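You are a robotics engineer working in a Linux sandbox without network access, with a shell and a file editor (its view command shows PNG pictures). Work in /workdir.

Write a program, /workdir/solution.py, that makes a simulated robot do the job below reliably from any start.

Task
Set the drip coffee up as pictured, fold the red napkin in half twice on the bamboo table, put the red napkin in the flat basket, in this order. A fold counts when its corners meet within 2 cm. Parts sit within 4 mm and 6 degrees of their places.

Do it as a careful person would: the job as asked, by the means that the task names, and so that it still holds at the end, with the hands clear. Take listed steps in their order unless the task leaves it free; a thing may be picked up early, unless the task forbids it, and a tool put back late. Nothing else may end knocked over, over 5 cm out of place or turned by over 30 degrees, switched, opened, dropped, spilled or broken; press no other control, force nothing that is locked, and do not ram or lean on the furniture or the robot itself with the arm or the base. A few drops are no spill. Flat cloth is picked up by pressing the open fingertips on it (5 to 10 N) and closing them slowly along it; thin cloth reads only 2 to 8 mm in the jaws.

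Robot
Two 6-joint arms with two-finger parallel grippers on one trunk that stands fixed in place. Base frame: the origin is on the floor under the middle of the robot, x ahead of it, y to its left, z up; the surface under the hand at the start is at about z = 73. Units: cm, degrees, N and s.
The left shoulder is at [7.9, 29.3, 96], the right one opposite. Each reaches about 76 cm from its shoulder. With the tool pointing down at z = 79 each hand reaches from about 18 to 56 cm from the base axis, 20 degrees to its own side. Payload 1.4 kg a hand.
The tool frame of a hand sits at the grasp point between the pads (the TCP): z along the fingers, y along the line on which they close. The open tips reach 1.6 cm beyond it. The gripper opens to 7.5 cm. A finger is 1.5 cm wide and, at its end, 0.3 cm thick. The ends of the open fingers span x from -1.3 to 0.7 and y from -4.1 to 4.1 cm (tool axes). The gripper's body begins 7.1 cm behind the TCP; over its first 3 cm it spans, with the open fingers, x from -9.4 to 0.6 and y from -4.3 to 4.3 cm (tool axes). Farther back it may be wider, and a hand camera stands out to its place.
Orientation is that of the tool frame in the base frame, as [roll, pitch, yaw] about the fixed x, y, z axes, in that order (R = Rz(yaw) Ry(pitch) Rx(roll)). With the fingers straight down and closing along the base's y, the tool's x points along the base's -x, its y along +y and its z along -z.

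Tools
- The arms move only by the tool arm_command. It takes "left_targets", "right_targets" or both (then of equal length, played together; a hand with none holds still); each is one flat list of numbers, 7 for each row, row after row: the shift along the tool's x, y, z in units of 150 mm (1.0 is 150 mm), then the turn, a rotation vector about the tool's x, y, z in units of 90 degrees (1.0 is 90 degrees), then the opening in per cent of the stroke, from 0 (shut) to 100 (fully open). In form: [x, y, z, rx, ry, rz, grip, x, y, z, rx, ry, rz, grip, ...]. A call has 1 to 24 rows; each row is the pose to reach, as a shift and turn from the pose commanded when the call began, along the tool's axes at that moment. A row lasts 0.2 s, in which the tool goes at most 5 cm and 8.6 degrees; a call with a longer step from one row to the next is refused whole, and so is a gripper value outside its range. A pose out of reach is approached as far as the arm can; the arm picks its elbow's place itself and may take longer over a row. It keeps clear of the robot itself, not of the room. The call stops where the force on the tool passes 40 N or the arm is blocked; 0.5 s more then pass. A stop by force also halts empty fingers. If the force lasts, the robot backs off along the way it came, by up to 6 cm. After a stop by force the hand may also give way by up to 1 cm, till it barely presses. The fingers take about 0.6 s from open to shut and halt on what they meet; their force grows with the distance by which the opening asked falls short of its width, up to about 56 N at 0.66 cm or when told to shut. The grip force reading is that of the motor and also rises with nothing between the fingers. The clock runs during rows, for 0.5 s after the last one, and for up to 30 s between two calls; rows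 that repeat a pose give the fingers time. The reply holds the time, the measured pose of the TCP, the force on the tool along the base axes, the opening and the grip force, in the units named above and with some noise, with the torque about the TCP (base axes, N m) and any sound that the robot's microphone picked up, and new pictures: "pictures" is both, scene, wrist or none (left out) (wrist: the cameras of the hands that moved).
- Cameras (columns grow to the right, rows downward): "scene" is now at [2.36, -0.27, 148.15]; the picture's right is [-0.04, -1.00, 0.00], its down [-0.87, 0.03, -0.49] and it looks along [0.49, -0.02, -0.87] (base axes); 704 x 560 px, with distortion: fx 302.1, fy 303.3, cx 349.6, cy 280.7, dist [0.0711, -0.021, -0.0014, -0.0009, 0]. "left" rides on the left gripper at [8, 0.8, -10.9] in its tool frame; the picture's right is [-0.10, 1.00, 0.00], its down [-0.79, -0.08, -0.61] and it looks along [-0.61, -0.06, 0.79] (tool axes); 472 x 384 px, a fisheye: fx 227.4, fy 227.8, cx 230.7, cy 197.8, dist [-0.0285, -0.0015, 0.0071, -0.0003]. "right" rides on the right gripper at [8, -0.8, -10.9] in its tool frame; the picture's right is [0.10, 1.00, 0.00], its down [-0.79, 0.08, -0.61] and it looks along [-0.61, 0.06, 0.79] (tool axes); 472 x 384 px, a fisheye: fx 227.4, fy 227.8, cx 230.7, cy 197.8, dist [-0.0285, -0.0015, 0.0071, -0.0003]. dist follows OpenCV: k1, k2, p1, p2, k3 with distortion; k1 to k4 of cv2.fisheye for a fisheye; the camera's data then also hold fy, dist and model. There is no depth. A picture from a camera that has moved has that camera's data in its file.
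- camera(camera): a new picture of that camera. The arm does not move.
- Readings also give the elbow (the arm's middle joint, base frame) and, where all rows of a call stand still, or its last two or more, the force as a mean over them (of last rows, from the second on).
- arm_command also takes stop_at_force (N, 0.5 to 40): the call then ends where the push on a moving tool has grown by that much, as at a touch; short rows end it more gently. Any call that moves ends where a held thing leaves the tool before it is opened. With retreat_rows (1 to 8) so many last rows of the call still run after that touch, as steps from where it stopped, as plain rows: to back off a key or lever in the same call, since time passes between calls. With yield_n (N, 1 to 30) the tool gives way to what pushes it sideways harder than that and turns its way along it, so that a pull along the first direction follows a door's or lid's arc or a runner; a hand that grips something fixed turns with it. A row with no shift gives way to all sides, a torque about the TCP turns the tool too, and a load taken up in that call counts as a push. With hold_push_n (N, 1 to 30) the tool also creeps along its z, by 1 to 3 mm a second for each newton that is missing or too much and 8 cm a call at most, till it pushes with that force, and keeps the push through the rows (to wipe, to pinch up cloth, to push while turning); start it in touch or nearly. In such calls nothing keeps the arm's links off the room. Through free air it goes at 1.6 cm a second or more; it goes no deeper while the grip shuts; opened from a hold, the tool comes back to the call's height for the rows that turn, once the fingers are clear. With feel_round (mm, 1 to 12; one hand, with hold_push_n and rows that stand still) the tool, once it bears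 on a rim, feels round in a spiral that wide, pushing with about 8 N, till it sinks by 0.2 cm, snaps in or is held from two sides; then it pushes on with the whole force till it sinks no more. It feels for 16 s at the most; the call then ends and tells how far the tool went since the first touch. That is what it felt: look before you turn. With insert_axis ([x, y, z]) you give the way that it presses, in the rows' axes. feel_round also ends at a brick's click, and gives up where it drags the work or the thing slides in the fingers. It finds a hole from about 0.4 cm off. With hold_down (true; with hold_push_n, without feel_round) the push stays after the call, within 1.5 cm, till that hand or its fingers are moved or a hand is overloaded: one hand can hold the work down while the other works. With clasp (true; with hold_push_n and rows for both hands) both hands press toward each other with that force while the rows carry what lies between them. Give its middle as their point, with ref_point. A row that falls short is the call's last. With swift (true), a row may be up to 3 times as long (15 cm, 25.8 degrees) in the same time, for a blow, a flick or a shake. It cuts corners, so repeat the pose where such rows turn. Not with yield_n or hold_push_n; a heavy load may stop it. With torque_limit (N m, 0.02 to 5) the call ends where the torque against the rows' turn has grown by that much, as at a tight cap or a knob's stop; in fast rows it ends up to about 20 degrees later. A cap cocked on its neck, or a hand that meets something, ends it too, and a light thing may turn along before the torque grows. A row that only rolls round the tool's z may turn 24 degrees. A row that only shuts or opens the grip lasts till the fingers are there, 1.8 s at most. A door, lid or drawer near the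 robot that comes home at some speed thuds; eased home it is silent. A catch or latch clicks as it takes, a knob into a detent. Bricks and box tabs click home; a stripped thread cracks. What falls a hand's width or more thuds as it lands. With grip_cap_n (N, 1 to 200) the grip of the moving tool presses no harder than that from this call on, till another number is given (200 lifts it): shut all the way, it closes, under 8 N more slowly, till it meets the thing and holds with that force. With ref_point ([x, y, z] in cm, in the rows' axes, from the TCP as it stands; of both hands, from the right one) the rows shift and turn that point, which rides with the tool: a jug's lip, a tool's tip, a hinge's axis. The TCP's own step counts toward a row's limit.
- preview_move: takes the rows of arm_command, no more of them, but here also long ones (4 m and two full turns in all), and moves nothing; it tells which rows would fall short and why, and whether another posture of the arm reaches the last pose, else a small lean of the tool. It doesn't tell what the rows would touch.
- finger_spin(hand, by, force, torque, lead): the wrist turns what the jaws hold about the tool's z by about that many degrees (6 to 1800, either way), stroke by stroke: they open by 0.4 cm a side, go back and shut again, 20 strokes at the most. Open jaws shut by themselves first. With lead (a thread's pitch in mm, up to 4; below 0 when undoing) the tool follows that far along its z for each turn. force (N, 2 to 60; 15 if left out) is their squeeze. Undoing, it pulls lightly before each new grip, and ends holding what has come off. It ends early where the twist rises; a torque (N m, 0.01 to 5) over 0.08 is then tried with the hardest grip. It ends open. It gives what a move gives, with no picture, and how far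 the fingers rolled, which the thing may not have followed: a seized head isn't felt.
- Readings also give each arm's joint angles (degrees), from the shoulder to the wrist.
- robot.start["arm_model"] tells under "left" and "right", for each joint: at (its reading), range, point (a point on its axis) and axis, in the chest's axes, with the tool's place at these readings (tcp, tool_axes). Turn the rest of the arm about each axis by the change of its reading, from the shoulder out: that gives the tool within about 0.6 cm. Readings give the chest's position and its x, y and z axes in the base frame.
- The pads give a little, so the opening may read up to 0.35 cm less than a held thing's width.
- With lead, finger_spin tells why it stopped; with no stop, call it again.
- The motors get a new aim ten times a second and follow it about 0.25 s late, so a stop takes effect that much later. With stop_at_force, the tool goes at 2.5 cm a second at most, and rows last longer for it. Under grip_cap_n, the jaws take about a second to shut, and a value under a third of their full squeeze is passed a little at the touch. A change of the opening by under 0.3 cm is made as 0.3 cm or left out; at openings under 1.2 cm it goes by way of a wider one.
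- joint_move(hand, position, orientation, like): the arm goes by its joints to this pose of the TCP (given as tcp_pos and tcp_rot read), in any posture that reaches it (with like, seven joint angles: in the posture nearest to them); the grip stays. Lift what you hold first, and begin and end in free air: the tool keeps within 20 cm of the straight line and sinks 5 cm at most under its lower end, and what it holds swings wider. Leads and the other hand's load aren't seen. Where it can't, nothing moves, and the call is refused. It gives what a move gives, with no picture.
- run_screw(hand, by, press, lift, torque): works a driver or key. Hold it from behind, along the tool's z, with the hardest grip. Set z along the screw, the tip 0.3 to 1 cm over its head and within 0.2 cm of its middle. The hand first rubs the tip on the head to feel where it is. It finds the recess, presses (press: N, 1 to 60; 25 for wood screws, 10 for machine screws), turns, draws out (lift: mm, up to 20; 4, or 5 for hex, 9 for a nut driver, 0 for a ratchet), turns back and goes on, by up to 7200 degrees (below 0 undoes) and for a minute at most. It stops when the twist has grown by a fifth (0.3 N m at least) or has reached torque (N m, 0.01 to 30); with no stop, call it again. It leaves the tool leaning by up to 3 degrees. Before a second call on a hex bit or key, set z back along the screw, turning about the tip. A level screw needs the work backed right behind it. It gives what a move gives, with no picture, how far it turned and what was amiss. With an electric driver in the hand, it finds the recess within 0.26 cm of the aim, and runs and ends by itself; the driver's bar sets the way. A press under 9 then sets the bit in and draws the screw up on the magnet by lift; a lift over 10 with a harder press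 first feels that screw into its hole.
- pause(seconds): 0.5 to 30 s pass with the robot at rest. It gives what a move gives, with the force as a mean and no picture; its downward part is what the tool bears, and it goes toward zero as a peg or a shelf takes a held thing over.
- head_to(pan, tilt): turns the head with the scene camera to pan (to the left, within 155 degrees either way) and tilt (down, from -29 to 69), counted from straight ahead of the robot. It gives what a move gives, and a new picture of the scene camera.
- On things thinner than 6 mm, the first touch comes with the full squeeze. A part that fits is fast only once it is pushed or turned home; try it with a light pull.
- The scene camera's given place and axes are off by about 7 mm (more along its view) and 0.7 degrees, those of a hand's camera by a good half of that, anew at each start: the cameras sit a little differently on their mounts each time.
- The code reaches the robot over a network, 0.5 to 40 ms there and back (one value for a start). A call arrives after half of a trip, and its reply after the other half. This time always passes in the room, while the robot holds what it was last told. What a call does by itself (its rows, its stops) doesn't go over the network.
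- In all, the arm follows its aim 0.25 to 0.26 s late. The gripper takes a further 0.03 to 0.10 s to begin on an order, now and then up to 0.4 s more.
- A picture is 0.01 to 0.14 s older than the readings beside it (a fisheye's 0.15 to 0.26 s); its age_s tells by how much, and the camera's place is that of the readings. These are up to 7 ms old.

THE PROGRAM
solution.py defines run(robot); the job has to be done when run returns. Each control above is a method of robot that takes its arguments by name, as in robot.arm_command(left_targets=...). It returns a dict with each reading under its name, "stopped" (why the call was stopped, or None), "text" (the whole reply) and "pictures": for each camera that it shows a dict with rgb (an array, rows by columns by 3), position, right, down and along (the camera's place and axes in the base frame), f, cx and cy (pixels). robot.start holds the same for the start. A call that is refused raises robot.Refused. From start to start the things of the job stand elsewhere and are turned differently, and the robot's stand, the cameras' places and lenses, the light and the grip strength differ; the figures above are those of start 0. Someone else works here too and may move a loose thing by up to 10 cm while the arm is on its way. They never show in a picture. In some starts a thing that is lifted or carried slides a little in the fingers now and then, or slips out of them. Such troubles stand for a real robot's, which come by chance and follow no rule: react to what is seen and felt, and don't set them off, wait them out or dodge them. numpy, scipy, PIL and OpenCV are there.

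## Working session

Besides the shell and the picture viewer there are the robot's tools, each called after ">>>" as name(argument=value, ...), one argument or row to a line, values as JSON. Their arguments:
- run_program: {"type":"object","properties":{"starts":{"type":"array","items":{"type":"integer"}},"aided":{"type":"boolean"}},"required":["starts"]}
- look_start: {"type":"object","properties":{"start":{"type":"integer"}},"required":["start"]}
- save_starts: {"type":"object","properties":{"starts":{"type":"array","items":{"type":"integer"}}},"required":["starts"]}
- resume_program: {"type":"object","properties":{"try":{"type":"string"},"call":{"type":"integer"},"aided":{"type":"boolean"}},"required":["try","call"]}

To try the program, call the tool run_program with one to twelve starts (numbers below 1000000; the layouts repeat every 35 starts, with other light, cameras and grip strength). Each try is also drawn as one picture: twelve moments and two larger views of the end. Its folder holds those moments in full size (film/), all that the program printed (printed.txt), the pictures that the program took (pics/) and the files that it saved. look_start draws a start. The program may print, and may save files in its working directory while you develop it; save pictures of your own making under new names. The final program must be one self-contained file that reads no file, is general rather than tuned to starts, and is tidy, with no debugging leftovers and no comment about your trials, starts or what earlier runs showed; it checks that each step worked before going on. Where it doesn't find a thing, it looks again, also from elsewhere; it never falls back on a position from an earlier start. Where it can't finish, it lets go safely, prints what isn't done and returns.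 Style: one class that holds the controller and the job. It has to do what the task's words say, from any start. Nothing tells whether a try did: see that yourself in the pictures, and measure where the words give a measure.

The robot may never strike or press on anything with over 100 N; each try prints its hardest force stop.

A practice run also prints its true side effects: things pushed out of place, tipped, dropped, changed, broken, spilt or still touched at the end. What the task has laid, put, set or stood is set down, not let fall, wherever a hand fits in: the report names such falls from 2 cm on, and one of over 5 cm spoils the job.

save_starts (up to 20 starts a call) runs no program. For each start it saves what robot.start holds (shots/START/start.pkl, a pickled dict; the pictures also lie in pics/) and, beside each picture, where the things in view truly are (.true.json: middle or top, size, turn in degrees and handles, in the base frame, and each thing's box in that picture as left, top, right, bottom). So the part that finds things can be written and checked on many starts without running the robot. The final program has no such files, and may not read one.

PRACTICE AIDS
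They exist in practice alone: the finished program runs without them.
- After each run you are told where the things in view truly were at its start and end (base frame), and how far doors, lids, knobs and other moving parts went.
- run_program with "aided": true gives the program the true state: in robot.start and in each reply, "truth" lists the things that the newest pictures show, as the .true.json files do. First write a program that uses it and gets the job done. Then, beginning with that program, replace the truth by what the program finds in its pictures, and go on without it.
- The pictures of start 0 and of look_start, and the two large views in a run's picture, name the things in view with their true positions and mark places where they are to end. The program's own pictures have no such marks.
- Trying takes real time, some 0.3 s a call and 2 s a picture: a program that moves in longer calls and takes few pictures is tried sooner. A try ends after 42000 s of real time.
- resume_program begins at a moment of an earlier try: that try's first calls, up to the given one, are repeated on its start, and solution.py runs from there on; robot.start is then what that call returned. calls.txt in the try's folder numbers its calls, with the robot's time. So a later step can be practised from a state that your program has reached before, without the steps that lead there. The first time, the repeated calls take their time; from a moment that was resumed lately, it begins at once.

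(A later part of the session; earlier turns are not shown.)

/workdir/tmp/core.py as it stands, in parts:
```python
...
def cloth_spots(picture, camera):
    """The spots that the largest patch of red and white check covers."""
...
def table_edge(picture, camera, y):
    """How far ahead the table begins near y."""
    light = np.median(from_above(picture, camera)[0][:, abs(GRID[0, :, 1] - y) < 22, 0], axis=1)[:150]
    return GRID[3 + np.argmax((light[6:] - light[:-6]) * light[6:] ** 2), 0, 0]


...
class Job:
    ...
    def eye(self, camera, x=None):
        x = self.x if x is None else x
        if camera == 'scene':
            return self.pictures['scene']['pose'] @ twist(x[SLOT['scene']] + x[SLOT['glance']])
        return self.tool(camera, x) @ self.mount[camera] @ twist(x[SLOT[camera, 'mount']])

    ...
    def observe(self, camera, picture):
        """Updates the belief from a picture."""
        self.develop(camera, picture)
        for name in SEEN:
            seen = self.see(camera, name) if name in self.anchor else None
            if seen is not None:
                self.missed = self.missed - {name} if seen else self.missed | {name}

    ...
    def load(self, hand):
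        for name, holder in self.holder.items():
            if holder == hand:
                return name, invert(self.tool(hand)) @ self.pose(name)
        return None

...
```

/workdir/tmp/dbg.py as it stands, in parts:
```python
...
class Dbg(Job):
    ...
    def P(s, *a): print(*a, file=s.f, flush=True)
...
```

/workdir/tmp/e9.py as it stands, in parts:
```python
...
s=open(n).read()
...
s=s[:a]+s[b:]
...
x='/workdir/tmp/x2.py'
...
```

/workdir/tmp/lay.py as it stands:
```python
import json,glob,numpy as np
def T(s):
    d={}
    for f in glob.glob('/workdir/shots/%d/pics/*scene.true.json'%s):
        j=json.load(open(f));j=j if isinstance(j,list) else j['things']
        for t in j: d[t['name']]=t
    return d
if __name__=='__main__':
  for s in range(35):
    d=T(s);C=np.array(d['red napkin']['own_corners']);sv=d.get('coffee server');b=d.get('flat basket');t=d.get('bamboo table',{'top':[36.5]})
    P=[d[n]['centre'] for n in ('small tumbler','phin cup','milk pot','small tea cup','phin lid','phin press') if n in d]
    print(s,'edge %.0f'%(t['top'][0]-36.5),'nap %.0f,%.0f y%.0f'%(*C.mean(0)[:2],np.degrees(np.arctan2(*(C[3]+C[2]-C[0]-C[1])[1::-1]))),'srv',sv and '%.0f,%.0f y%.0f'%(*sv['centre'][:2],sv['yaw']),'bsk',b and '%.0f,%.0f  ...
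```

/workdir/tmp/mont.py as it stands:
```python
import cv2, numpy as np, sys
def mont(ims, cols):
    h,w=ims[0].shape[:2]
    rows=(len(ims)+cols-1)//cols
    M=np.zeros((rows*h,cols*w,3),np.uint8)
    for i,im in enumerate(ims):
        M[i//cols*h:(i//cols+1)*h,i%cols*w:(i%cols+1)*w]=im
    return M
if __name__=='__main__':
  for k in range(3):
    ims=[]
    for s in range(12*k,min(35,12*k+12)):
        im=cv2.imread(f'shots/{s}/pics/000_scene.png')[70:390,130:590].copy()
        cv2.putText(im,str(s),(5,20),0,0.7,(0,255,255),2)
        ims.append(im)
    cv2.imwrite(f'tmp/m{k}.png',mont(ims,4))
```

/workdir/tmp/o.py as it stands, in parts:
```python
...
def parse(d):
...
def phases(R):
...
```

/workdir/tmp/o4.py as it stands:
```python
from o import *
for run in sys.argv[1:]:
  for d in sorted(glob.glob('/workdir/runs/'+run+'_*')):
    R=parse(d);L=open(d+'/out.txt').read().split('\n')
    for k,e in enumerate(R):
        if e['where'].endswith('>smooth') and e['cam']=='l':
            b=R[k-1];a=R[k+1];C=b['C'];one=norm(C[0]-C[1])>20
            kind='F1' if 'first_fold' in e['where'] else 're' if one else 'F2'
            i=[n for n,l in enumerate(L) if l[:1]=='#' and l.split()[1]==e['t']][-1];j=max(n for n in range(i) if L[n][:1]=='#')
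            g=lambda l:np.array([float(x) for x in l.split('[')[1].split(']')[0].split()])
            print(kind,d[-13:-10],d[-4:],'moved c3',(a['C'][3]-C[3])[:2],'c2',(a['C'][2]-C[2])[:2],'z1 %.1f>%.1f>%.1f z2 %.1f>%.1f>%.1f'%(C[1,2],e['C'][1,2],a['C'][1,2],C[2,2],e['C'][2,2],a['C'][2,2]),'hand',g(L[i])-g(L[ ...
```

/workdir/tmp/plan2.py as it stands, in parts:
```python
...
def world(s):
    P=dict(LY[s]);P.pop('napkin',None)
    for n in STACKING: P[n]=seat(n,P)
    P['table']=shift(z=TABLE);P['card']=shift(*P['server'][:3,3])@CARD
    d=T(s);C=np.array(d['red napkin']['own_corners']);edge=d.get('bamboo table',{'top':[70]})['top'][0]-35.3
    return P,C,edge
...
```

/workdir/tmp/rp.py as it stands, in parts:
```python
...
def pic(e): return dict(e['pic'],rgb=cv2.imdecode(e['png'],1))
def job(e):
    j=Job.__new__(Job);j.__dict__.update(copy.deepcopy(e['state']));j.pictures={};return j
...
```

View /workdir/tmp/a.png

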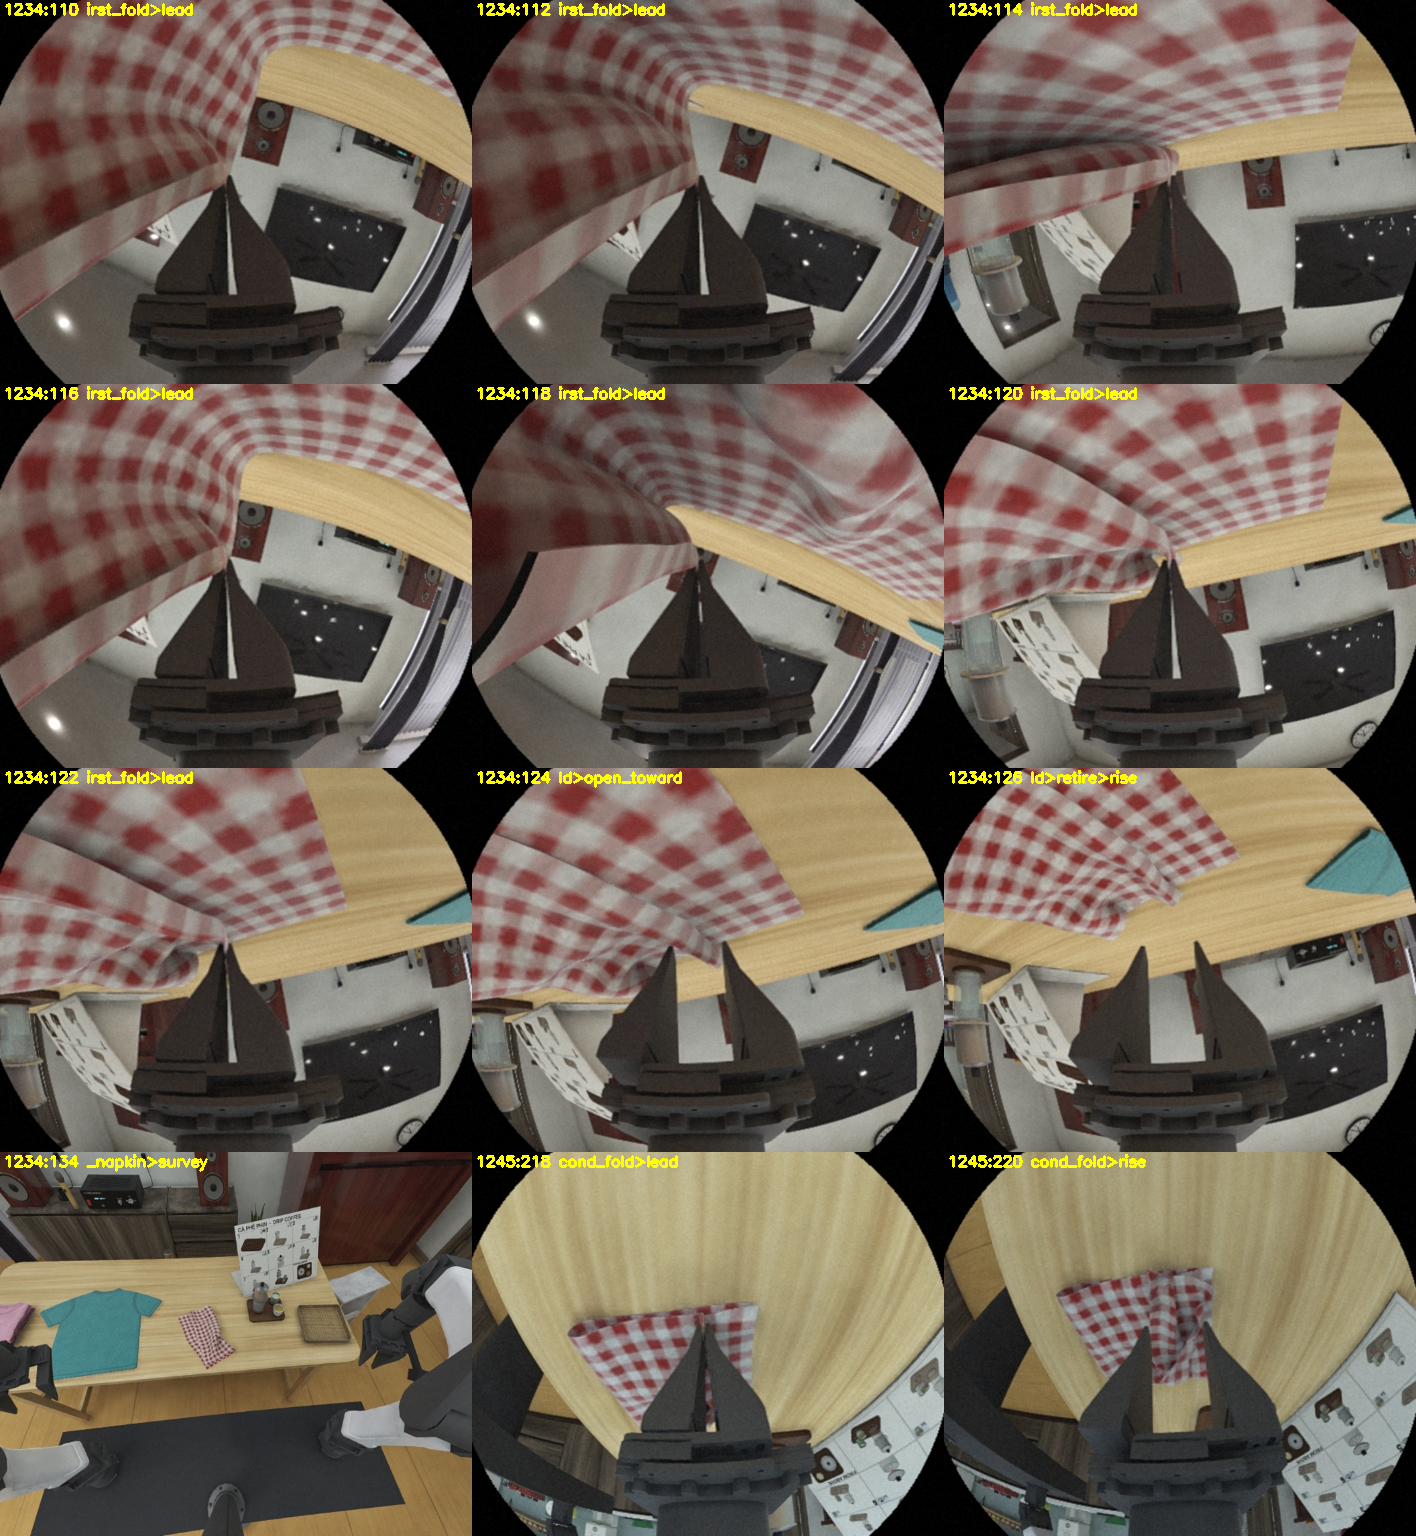

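```bash
cd /workdir/tmp && grep -n "def table_edge" -A22 ../src/*.py | cut -d- -f3- ; python3 - <<'E'
import pickle,glob,re
from o import *
import core
from plan2 import world
for d in sorted(glob.glob('/workdir/runs/05[23]*')):
    try: s=pickle.load(open(d+'/coffee.pkl','rb'))
    except Exception as e: print(d,e);continue
    k=int(d.split('start')[1])%35;P=[e for t,e in phases(parse(d)) if t=='F1']
    print(d[-4:],k,'edge %.1f'%s['edge'],'world',world(k)[2],'F1 c2,c3',P[0]['C'][2:,:2].ravel() if P else '')
E
grep -n "def world" -A12 plan2.py
```

```text
../src/35_search.py:106:def table_edge(picture, camera, y):
    """How far ahead the table begins near y."""
    light = np.median(from_above(picture, camera)[0][:, abs(GRID[0, :, 1] - y) < 22, 0], axis=1)[:150]
    return GRID[3 + np.argmax((light[6:] - light[:-6]) * light[6:] ** 2), 0, 0]
1190 0 edge 26.8 world 24.700000000000003 F1 c2,c3 [32. 20. 61. 25.]
1192 2 edge 29.8 world 29.700000000000003 F1 c2,c3 [34. 22. 63. 27.]
1196 6 edge 25.6 world 24.700000000000003 F1 c2,c3 [27. 14. 57. 20.]
1198 8 edge 20.8 world 19.700000000000003 F1 c2,c3 [25. 11. 55. 15.]
1200 10 edge 29.8 world 29.700000000000003 F1 c2,c3 [33. 20. 62. 26.]
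1202 12 edge 29.0 world 29.700000000000003 F1 c2,c3 [32. 12. 61. 18.]
1204 14 edge 30.2 world 29.700000000000003 F1 c2,c3 [35. 15. 65. 20.]
1206 16 edge 35.8 world 34.7 F1 c2,c3 [40. 11. 70. 15.]
1209 19 edge 25.6 world 24.700000000000003 F1 c2,c3 [31. 14. 61. 18.]
1212 22 edge 34.8 world 34.7 F1 c2,c3 [38. 18. 68. 23.]
1215 25 edge 35.8 world 34.7 F1 c2,c3 [37. 15. 66. 23.]
1218 28 edge 30.0 world 29.700000000000003 F1 c2,c3 [33. 22. 62. 28.]
1226 1 edge 30.0 world 29.700000000000003 F1 c2,c3 [36. 12. 65. 16.]
1228 3 edge 28.8 world 29.700000000000003 F1 c2,c3 [36. 14. 66. 18.]
1229 4 edge 28.8 world 29.700000000000003 F1 c2,c3 [35. 22. 64. 26.]
1232 7 edge 21.2 world 19.700000000000003 F1 c2,c3 [29.  8. 59. 11.]
1234 9 edge 37.2 world 34.7 F1 c2,c3 [36.  5. 64. 18.]
/workdir/runs/053_start1236 [Errno 2] No such file or directory: '/workdir/runs/053_start1236/coffee.pkl'
1238 13 edge 29.0 world 29.700000000000003 F1 c2,c3 [35. 24. 64. 28.]
1242 17 edge 35.4 world 34.7 F1 c2,c3 [41. 11. 71. 15.]
1245 20 edge 24.8 world 24.700000000000003 F1 c2,c3 [31. 18. 61. 22.]
1246 21 edge 30.8 world 29.700000000000003 F1 c2,c3 [37. 13. 66. 17.]
1255 30 edge 35.2 world 34.7 F1 c2,c3 [40. 11. 70. 15.]
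1258 33 edge 25.8 world 24.700000000000003 F1 c2,c3 [32. 13. 62. 17.]
6:def world(s):
7-    P=dict(LY[s]);P.pop('napkin',None)
8-    for n in STACKING: P[n]=seat(n,P)
9-    P['table']=shift(z=TABLE);P['card']=shift(*P['server'][:3,3])@CARD
10-    d=T(s);C=np.array(d['red napkin']['own_corners']);edge=d.get('bamboo table',{'top':[70]})['top'][0]-35.3
11-    return P,C,edge
12-if __name__=='__main__':
13-  for s in map(int,sys.argv[1:]):
14-    P,C,edge=world(s);H=side_frame(C[0],C[1]);t0=time.time()
15-    print('layout',s,'edge',edge,'near',C[:2,:2].ravel())
16-    for hand in SIDE:
17-        for f in (1,-1):
18-            r=[ease(corner_aims(H,x,z,27,{hand:f}),P,level=[hand]*(z==0))[1:] for x,z in ((1.5,0),(8,31))]
```

```bash
cd /workdir/tmp && cat > f81.py <<'E'
from rp import *
from plan2 import world
for d in sorted(glob.glob('/workdir/runs/053*')):
    L=load(d.split('/')[-1]);k=int(d.split('start')[1])%35;out=[]
    for e in L:
        if e['cam']=='scene' and (e['i']==0 or 'find_napkin' in e['where'] and 'tea' in e['state']['placed']):
            j=job(e);j.observe('scene',pic(e));p,eye=j.pictures['scene'],j.eye('scene');sp=cloth_spots(p,eye)
            out.append(table_edge(p,eye,sp[:,1].mean())-world(k)[2])
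    print(d[-4:],k,np.round(out,1))
E
python3 f81.py
```

```text
1226 1 [0. 0. 0. 0. 0. 0. 0. 0.]
1228 3 [-1. -1. -1. -1. -1. -1. -1. -0.]
1229 4 [-1. -0. -0. -0. -0. -0. -0. -0.]
1232 7 [ 2. -0. -0. -0.]
1234 9 [ 3. -0. -0. -0. -0. -0. -0. -0.  0.]
1236 11 [-0.  1.  1.  1.  1.  1.  1.  1.  1.  2.]
1238 13 [-1. -1. -1. -1. -1. -1. -1.]
1242 17 [ 1. -1. -0. -0. -0. -0. -0.  0.]
1245 20 [-0. -0. -0. -0. -0. -0. -0.]
1246 21 [1. 2. 1. 2. 2. 1. 2. 1. 1.]
1255 30 [0. 0. 0. 0. 0. 0. 0. 0.]
1258 33 [ 1. -0. -0. -0. -0. -0. -0. -0.  0.]
```

```bash
cd /workdir/tmp && cat > mc.py <<'E'
import numpy as np
r=np.random.default_rng(0);N=20000;G=r.normal(size=(20,N))
def sim(ds,de,dv=0,carry=1,su=.76,sv=.64,T=0):
    c0=np.stack([.42+ds+.4*G[0],.4-.8*ds+.6*G[1]-.3*G[0],0*G[0]],1)
    d=np.stack([.9+T-ds+.55*G[2]-.25*G[0],-.2+1.1*ds+.65*G[3]+.45*G[0],0*G[0]],1)
    e=np.stack([.15+de+su*G[4],dv+sv*G[5],0*G[0]],1)+c0/2
    c1=e+d/2;c2=e-d/2;c1[:,2]=np.maximum(.5+.35*G[6]-.3*G[4],0);c2[:,2]=np.maximum(.65+.35*G[7]-.1*G[4],0)
    A=np.stack([c0,c1,c2,0*c0],1);B=A.copy()
    B[:,0,0]+=-.1+.3*G[8];B[:,1,0]+=-.35+.25*G[8]+.3*G[9];B[:,2,0]+=-.35+.25*G[8]+.3*G[9]+carry*(-.7+.55*G[10]);B[:,1,1]+=-.15+.4*G[11];B[:,2,1]+=.3*G[11]+.45*carry*G[12]
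    def ms(A):
        D=np.linalg.norm(A[:,:,None]-A[:,None],axis=3)
        return D.max((1,2))<2,np.max([D[:,0,3],D[:,1,2],D[:,0,1],D[:,2,3]],0)<2,np.linalg.norm(A-A.mean(1,keepdims=True),axis=2).max(1)<2
    a,b=ms(A),ms(B);return ' '.join('%s F2 %.2f END %.2f both %.2f |'%(n,x.mean(),y.mean(),(x&y).mean()) for n,x,y in zip(('all','ring','mid'),a,b))
for ds in(0,.3,.6,.9):
    for de in(0,.3): print(ds,de,sim(ds,de))
print('no carry diff',sim(.3,.1,carry=0));print('half',sim(.3,.2,carry=.5));print('su .4',sim(.4,.3,su=.4));print('sv .3',sim(.4,.3,sv=.3));print('T-.6',sim(.1,.3,T=-.6));print('all',sim(.1,.1,T=-.6,carry=0,su=.4,sv=.3))
E
python3 mc.py; python3 o4.py 053 | grep -v "^F2" | sort -s -k1,1 | cut -c1-150
```

```text
0 0 all F2 0.62 END 0.28 both 0.24 | ring F2 0.72 END 0.36 both 0.34 | mid F2 0.99 END 0.86 both 0.86 |
0 0.3 all F2 0.57 END 0.29 both 0.25 | ring F2 0.69 END 0.38 both 0.34 | mid F2 0.99 END 0.89 both 0.89 |
0.3 0 all F2 0.65 END 0.33 both 0.29 | ring F2 0.77 END 0.46 both 0.43 | mid F2 1.00 END 0.91 both 0.91 |
0.3 0.3 all F2 0.60 END 0.36 both 0.29 | ring F2 0.74 END 0.49 both 0.43 | mid F2 0.99 END 0.93 both 0.93 |
0.6 0 all F2 0.60 END 0.35 both 0.28 | ring F2 0.71 END 0.50 both 0.44 | mid F2 1.00 END 0.93 both 0.93 |
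0.6 0.3 all F2 0.56 END 0.37 both 0.28 | ring F2 0.68 END 0.53 both 0.44 | mid F2 0.99 END 0.95 both 0.95 |
0.9 0 all F2 0.48 END 0.31 both 0.23 | ring F2 0.56 END 0.46 both 0.37 | mid F2 0.99 END 0.93 both 0.93 |
0.9 0.3 all F2 0.44 END 0.34 both 0.23 | ring F2 0.52 END 0.48 both 0.35 | mid F2 0.98 END 0.95 both 0.94 |
no carry diff all F2 0.64 END 0.60 both 0.52 | ring F2 0.77 END 0.71 both 0.66 | mid F2 1.00 END 0.99 both 0.99 |
half all F2 0.63 END 0.50 both 0.42 | ring F2 0.76 END 0.64 both 0.58 | mid F2 1.00 END 0.98 both 0.98 |
su .4 all F2 0.73 END 0.45 both 0.40 | ring F2 0.83 END 0.58 both 0.54 | mid F2 1.00 END 0.97 both 0.97 |
sv .3 all F2 0.69 END 0.43 both 0.36 | ring F2 0.80 END 0.57 both 0.51 | mid F2 1.00 END 0.95 both 0.95 |
T-.6 all F2 0.67 END 0.46 both 0.38 | ring F2 0.73 END 0.56 both 0.48 | mid F2 1.00 END 0.96 both 0.96 |
all all F2 0.92 END 0.85 both 0.83 | ring F2 0.93 END 0.87 both 0.86 | mid F2 1.00 END 1.00 both 1.00 |
F1 053 1226 moved c3 [0. 0.] c2 [0.6 0.5] z1 0.5>0.2>0.2 z2 0.1>0.1>0.1 hand [-2.3 -0.6 -0.2] hand-c2 [ 3.5 -2.9]
F1 053 1228 moved c3 [0. 0.] c2 [0.6 0.3] z1 0.3>0.2>0.2 z2 0.1>0.1>0.1 hand [-2.5 -0.3 -0.5] hand-c2 [ 1.2 -0.7]
F1 053 1229 moved c3 [0. 0.] c2 [0.5 0.4] z1 0.4>0.3>0.2 z2 0.1>0.1>0.1 hand [-2.2 -0.4 -0.2] hand-c2 [ 2.5 -1.9]
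F1 053 1232 moved c3 [ 0.  -0.1] c2 [0.4 0.1] z1 0.6>0.3>0.3 z2 0.1>0.1>0.1 hand [-2.5 -0.6 -0.4] hand-c2 [ 3.3 -1.8]
F1 053 1234 moved c3 [-2.9 -0.1] c2 [-2.6 -0.8] z1 0.3>0.2>0.2 z2 0.1>0.1>0.1 hand [-1.5 -0.8 -0. ] hand-c2 [ 7.2 -2.9]
F1 053 1236 moved c3 [ 0.1 -0.1] c2 [0.4 0.3] z1 0.3>0.3>0.2 z2 0.1>0.1>0.1 hand [-2.4 -0.5 -0.1] hand-c2 [ 3.4 -1.3]
F1 053 1238 moved c3 [0. 0.] c2 [0.4 0.2] z1 0.2>0.3>0.2 z2 0.1>0.1>0.1 hand [-2.6 -0.3 -0.4] hand-c2 [ 1.9 -0.7]
F1 053 1242 moved c3 [0. 0.] c2 [0.7 0.4] z1 0.3>0.3>0.2 z2 0.1>0.1>0.1 hand [-2.4 -0.4 -0.4] hand-c2 [ 1.8 -1.2]
F1 053 1245 moved c3 [ 0.  -0.1] c2 [0.4 0.3] z1 0.9>0.3>0.3 z2 0.1>0.1>0.1 hand [-2.4 -0.4 -0.1] hand-c2 [ 2.1 -1.3]
F1 053 1246 moved c3 [0. 0.] c2 [0.5 0.3] z1 0.4>0.1>0.1 z2 0.1>0.1>0.1 hand [-2.6 -0.5 -0.3] hand-c2 [ 2.1 -1.1]
F1 053 1255 moved c3 [0.2 0. ] c2 [0.4 0.3] z1 0.3>0.3>0.2 z2 0.1>0.1>0.1 hand [-2.5 -0.6 -0.1] hand-c2 [ 3.  -1.4]
F1 053 1258 moved c3 [ 0.1 -0.1] c2 [0.6 0.5] z1 1.0>0.3>0.3 z2 0.1>0.1>0.1 hand [-2.4 -0.5 -0.1] hand-c2 [ 2.4 -2.4]
re 053 1226 moved c3 [ 0.3 -0.1] c2 [-2.  -0.1] z1 1.9>0.1>0.1 z2 1.7>0.1>0.1 hand [-2.4 -0.5 -0.2] hand-c2 [ 4.7 -2.9]
re 053 1228 moved c3 [ 0.2 -0.1] c2 [-0.8  0.3] z1 1.0>0.1>0.4 z2 0.9>0.0>0.3 hand [-2.7 -0.2 -0.4] hand-c2 [ 2.3 -0.5]
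re 053 1229 moved c3 [ 0.5 -0.2] c2 [-0.4  0.8] z1 1.6>0.6>0.6 z2 2.0>0.6>0.6 hand [-2.3 -0.4 -0.2] hand-c2 [ 3.2 -2.7]
re 053 1232 moved c3 [ 0.1 -0.1] c2 [-1.6  0.5] z1 1.8>0.1>0.8 z2 1.9>0.0>1.1 hand [-2.7 -0.6 -0.2] hand-c2 [ 5.  -1.7]
re 053 1234 moved c3 [-2.8  0.3] c2 [-3.  -1.9] z1 1.7>1.1>0.9 z2 1.4>0.6>0.6 hand [-1.6 -1.5 -0.1] hand-c2 [ 6.9 -1.6]
re 053 1236 moved c3 [0.2 0. ] c2 [0.  0.7] z1 1.5>0.4>0.5 z2 1.5>0.6>0.7 hand [-2.4 -0.4 -0.1] hand-c2 [ 4.2 -1.2]
re 053 1238 moved c3 [0.1 0. ] c2 [-1.2 -0.2] z1 0.5>0.1>0.3 z2 0.2>0.0>0.1 hand [-2.7 -0.3 -0.3] hand-c2 [ 3.2 -0.8]
re 053 1238 moved c3 [ 0.1 -0.1] c2 [0.  0.3] z1 1.4>0.5>0.6 z2 1.0>0.5>0.5 hand [-2.7 -0.2 -0.4] hand-c2 [ 2.  -1.4]
re 053 1242 moved c3 [-0.1  0.1] c2 [-1.2  0.4] z1 1.8>0.2>0.7 z2 1.1>0.1>0.4 hand [-2.5 -0.4 -0.3] hand-c2 [ 3.8 -2. ]
re 053 1245 moved c3 [0. 0.] c2 [0.4 0.6] z1 0.6>0.9>0.8 z2 0.5>0.1>0.1 hand [-2.4 -0.4 -0.1] hand-c2 [ 2.2 -1.8]
re 053 1246 moved c3 [ 0.3 -0.2] c2 [0. 0.] z1 0.8>0.2>0.2 z2 0.5>0.0>0.3 hand [-2.5 -0.3 -0.4] hand-c2 [ 2.3 -0.9]
re 053 1246 moved c3 [0.1 0. ] c2 [-0.2  0.6] z1 0.7>0.1>0.3 z2 1.0>0.0>0.4 hand [-2.5 -0.2 -0.4] hand-c2 [ 2.5 -1.2]
re 053 1255 moved c3 [-0.9  0.2] c2 [-2.1 -0.6] z1 0.4>0.7>0.6 z2 1.1>0.9>0.8 hand [-2.3 -0.6  0.1] hand-c2 [ 7.1 -1.7]
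re 053 1258 moved c3 [ 0.2 -0.1] c2 [-0.7  0.1] z1 1.7>0.2>0.6 z2 0.4>0.1>0.1 hand [-2.4 -0.5 -0.2] hand-c2 [ 3.2 -2.6]
re 053 1258 moved c3 [0.3 0. ] c2 [0.1 0.2] z1 1.1>0.7>0.6 z2 0.1>0.1>0.1 hand [-2.4 -0.5 -0.2] hand-c2 [ 2.4 -2.8]
```

```bash
cd /workdir; ls; wc -l src/*.py; cat build.sh; cat tmp/x2.py; cat tmp/vars.py
```

```text
build.sh
pics
runs
shots
solution.py
src
start0
tmp
   159 src/10_geom.py
    80 src/20_shapes.py
   233 src/30_vision.py
   109 src/35_search.py
   215 src/40_plan.py
    88 src/45_cloth.py
   356 src/50_class.py
   172 src/60_coffee.py
   466 src/70_napkin.py
    60 src/80_run.py
  1938 total
#!/bin/bash
cd /workdir; cat src/[0-9]*.py > tmp/core.py
cp tmp/core.py solution.py; for f in "$@"; do cat tmp/$f.py >> solution.py; done
python3 -c "import ast;ast.parse(open('/workdir/solution.py').read())"

import os
K=os.getcwd().split('start')[-1]
V=dict(coffee=1,cap=800,stow=1)
V.update(VARS.get(int(K.split('_')[0]),{}))
def tc(s): return np.array(s.truth['red napkin']['own_corners'])
_obs=Dbg.observe
def obs(s,c,p):
    r=_obs(s,c,p)
    if 'red napkin' in s.truth and 'tea' in s.placed:
        C=tc(s);s.P('    NAP',s.nobs-1,c[0],*(C-[0,0,73]),s.truth['red napkin'].get('lies_open'))
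    return r
Dbg.observe=obs
def spot(s,hand,frame,side,within):
    f=Job.spot_corner(s,hand,frame,side,within);s.P('    hem',hand[0],within,'from',frame[:2,3],'by',f);return f
Dbg.spot_corner=spot
def press(s,ways,share,force):
    Job.press(s,ways,share,force)
    for h in ways: s.P('@ pressed',h[0],'obs',s.nobs-1,'miss [0 0] z %.2f'%carry(s.tool(h),TIPS)[2],'roll %.1f'%(s.lever(h,ways[h])/s.gap[h]*2),s.tilts.get(h))
Dbg.press=press
_att=Job.attempt
def att(s,step,*a):
    if step.__name__=='begin': s.P(VARS.get(int(K.split('_')[0])))
    if not V['coffee'] and step.__name__ in('place','make_room'):
        if a: s.placed.append(a[0]);s.put(a[0],seat(a[0],s.poses()),[0]*6)
        return True
    if step.__name__=='stow' and not V['stow']: raise KeyboardInterrupt('end')
    if step.__name__=='fold' and not V['coffee']:
        for k in range(3):
            try: step();return True
            except RuntimeError as e:
                s.P('>>',e)
                if 'layers' not in str(e): break
        raise KeyboardInterrupt('end')
    if step.__name__=='place' and getattr(s,'skip',0):
        s.placed.append(a[0]);s.missed.discard(a[0]);return True
    r=_att(s,step,*a)
    if not r: s.skip=1
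    if not r: s.P('FAILED',step.__name__,*a)
    if a==('tea',): s.P('COFFEE DONE at call',s.n);pickle.dump(s.state(),open('coffee.pkl','wb'))
    if not r and step.__name__ in('place','make_room'):
        with contextlib.suppress(RuntimeError): s.release()
        if a: s.placed.append(a[0]);s.missed.discard(a[0])
        return True
    return r
Dbg.attempt=att
_note=Dbg.note
def note(s,r):
    _note(s,r)
    if r['clock']>(V['cap'] if V['coffee'] else 520): raise KeyboardInterrupt('cap')
Dbg.note=note
if not V['coffee']:
    def see(s,c,name): return None if name in s.placed else _see(s,c,name)
    _see=Dbg.see;Dbg.see=see
def _wrap(n):
    def f(s,*a):
        t=carry(s.tool('left'),TIPS);r=getattr(Job,n)(s,*a);s.P('@',n,'%.2f'%float(r),'obs',s.nobs-1,carry(s.tool('left'),TIPS)-t if n=='gauge' else '');return r
    setattr(Dbg,n,f)
for n in('gauge','shortfall','strain'): _wrap(n)

VARS={}
```

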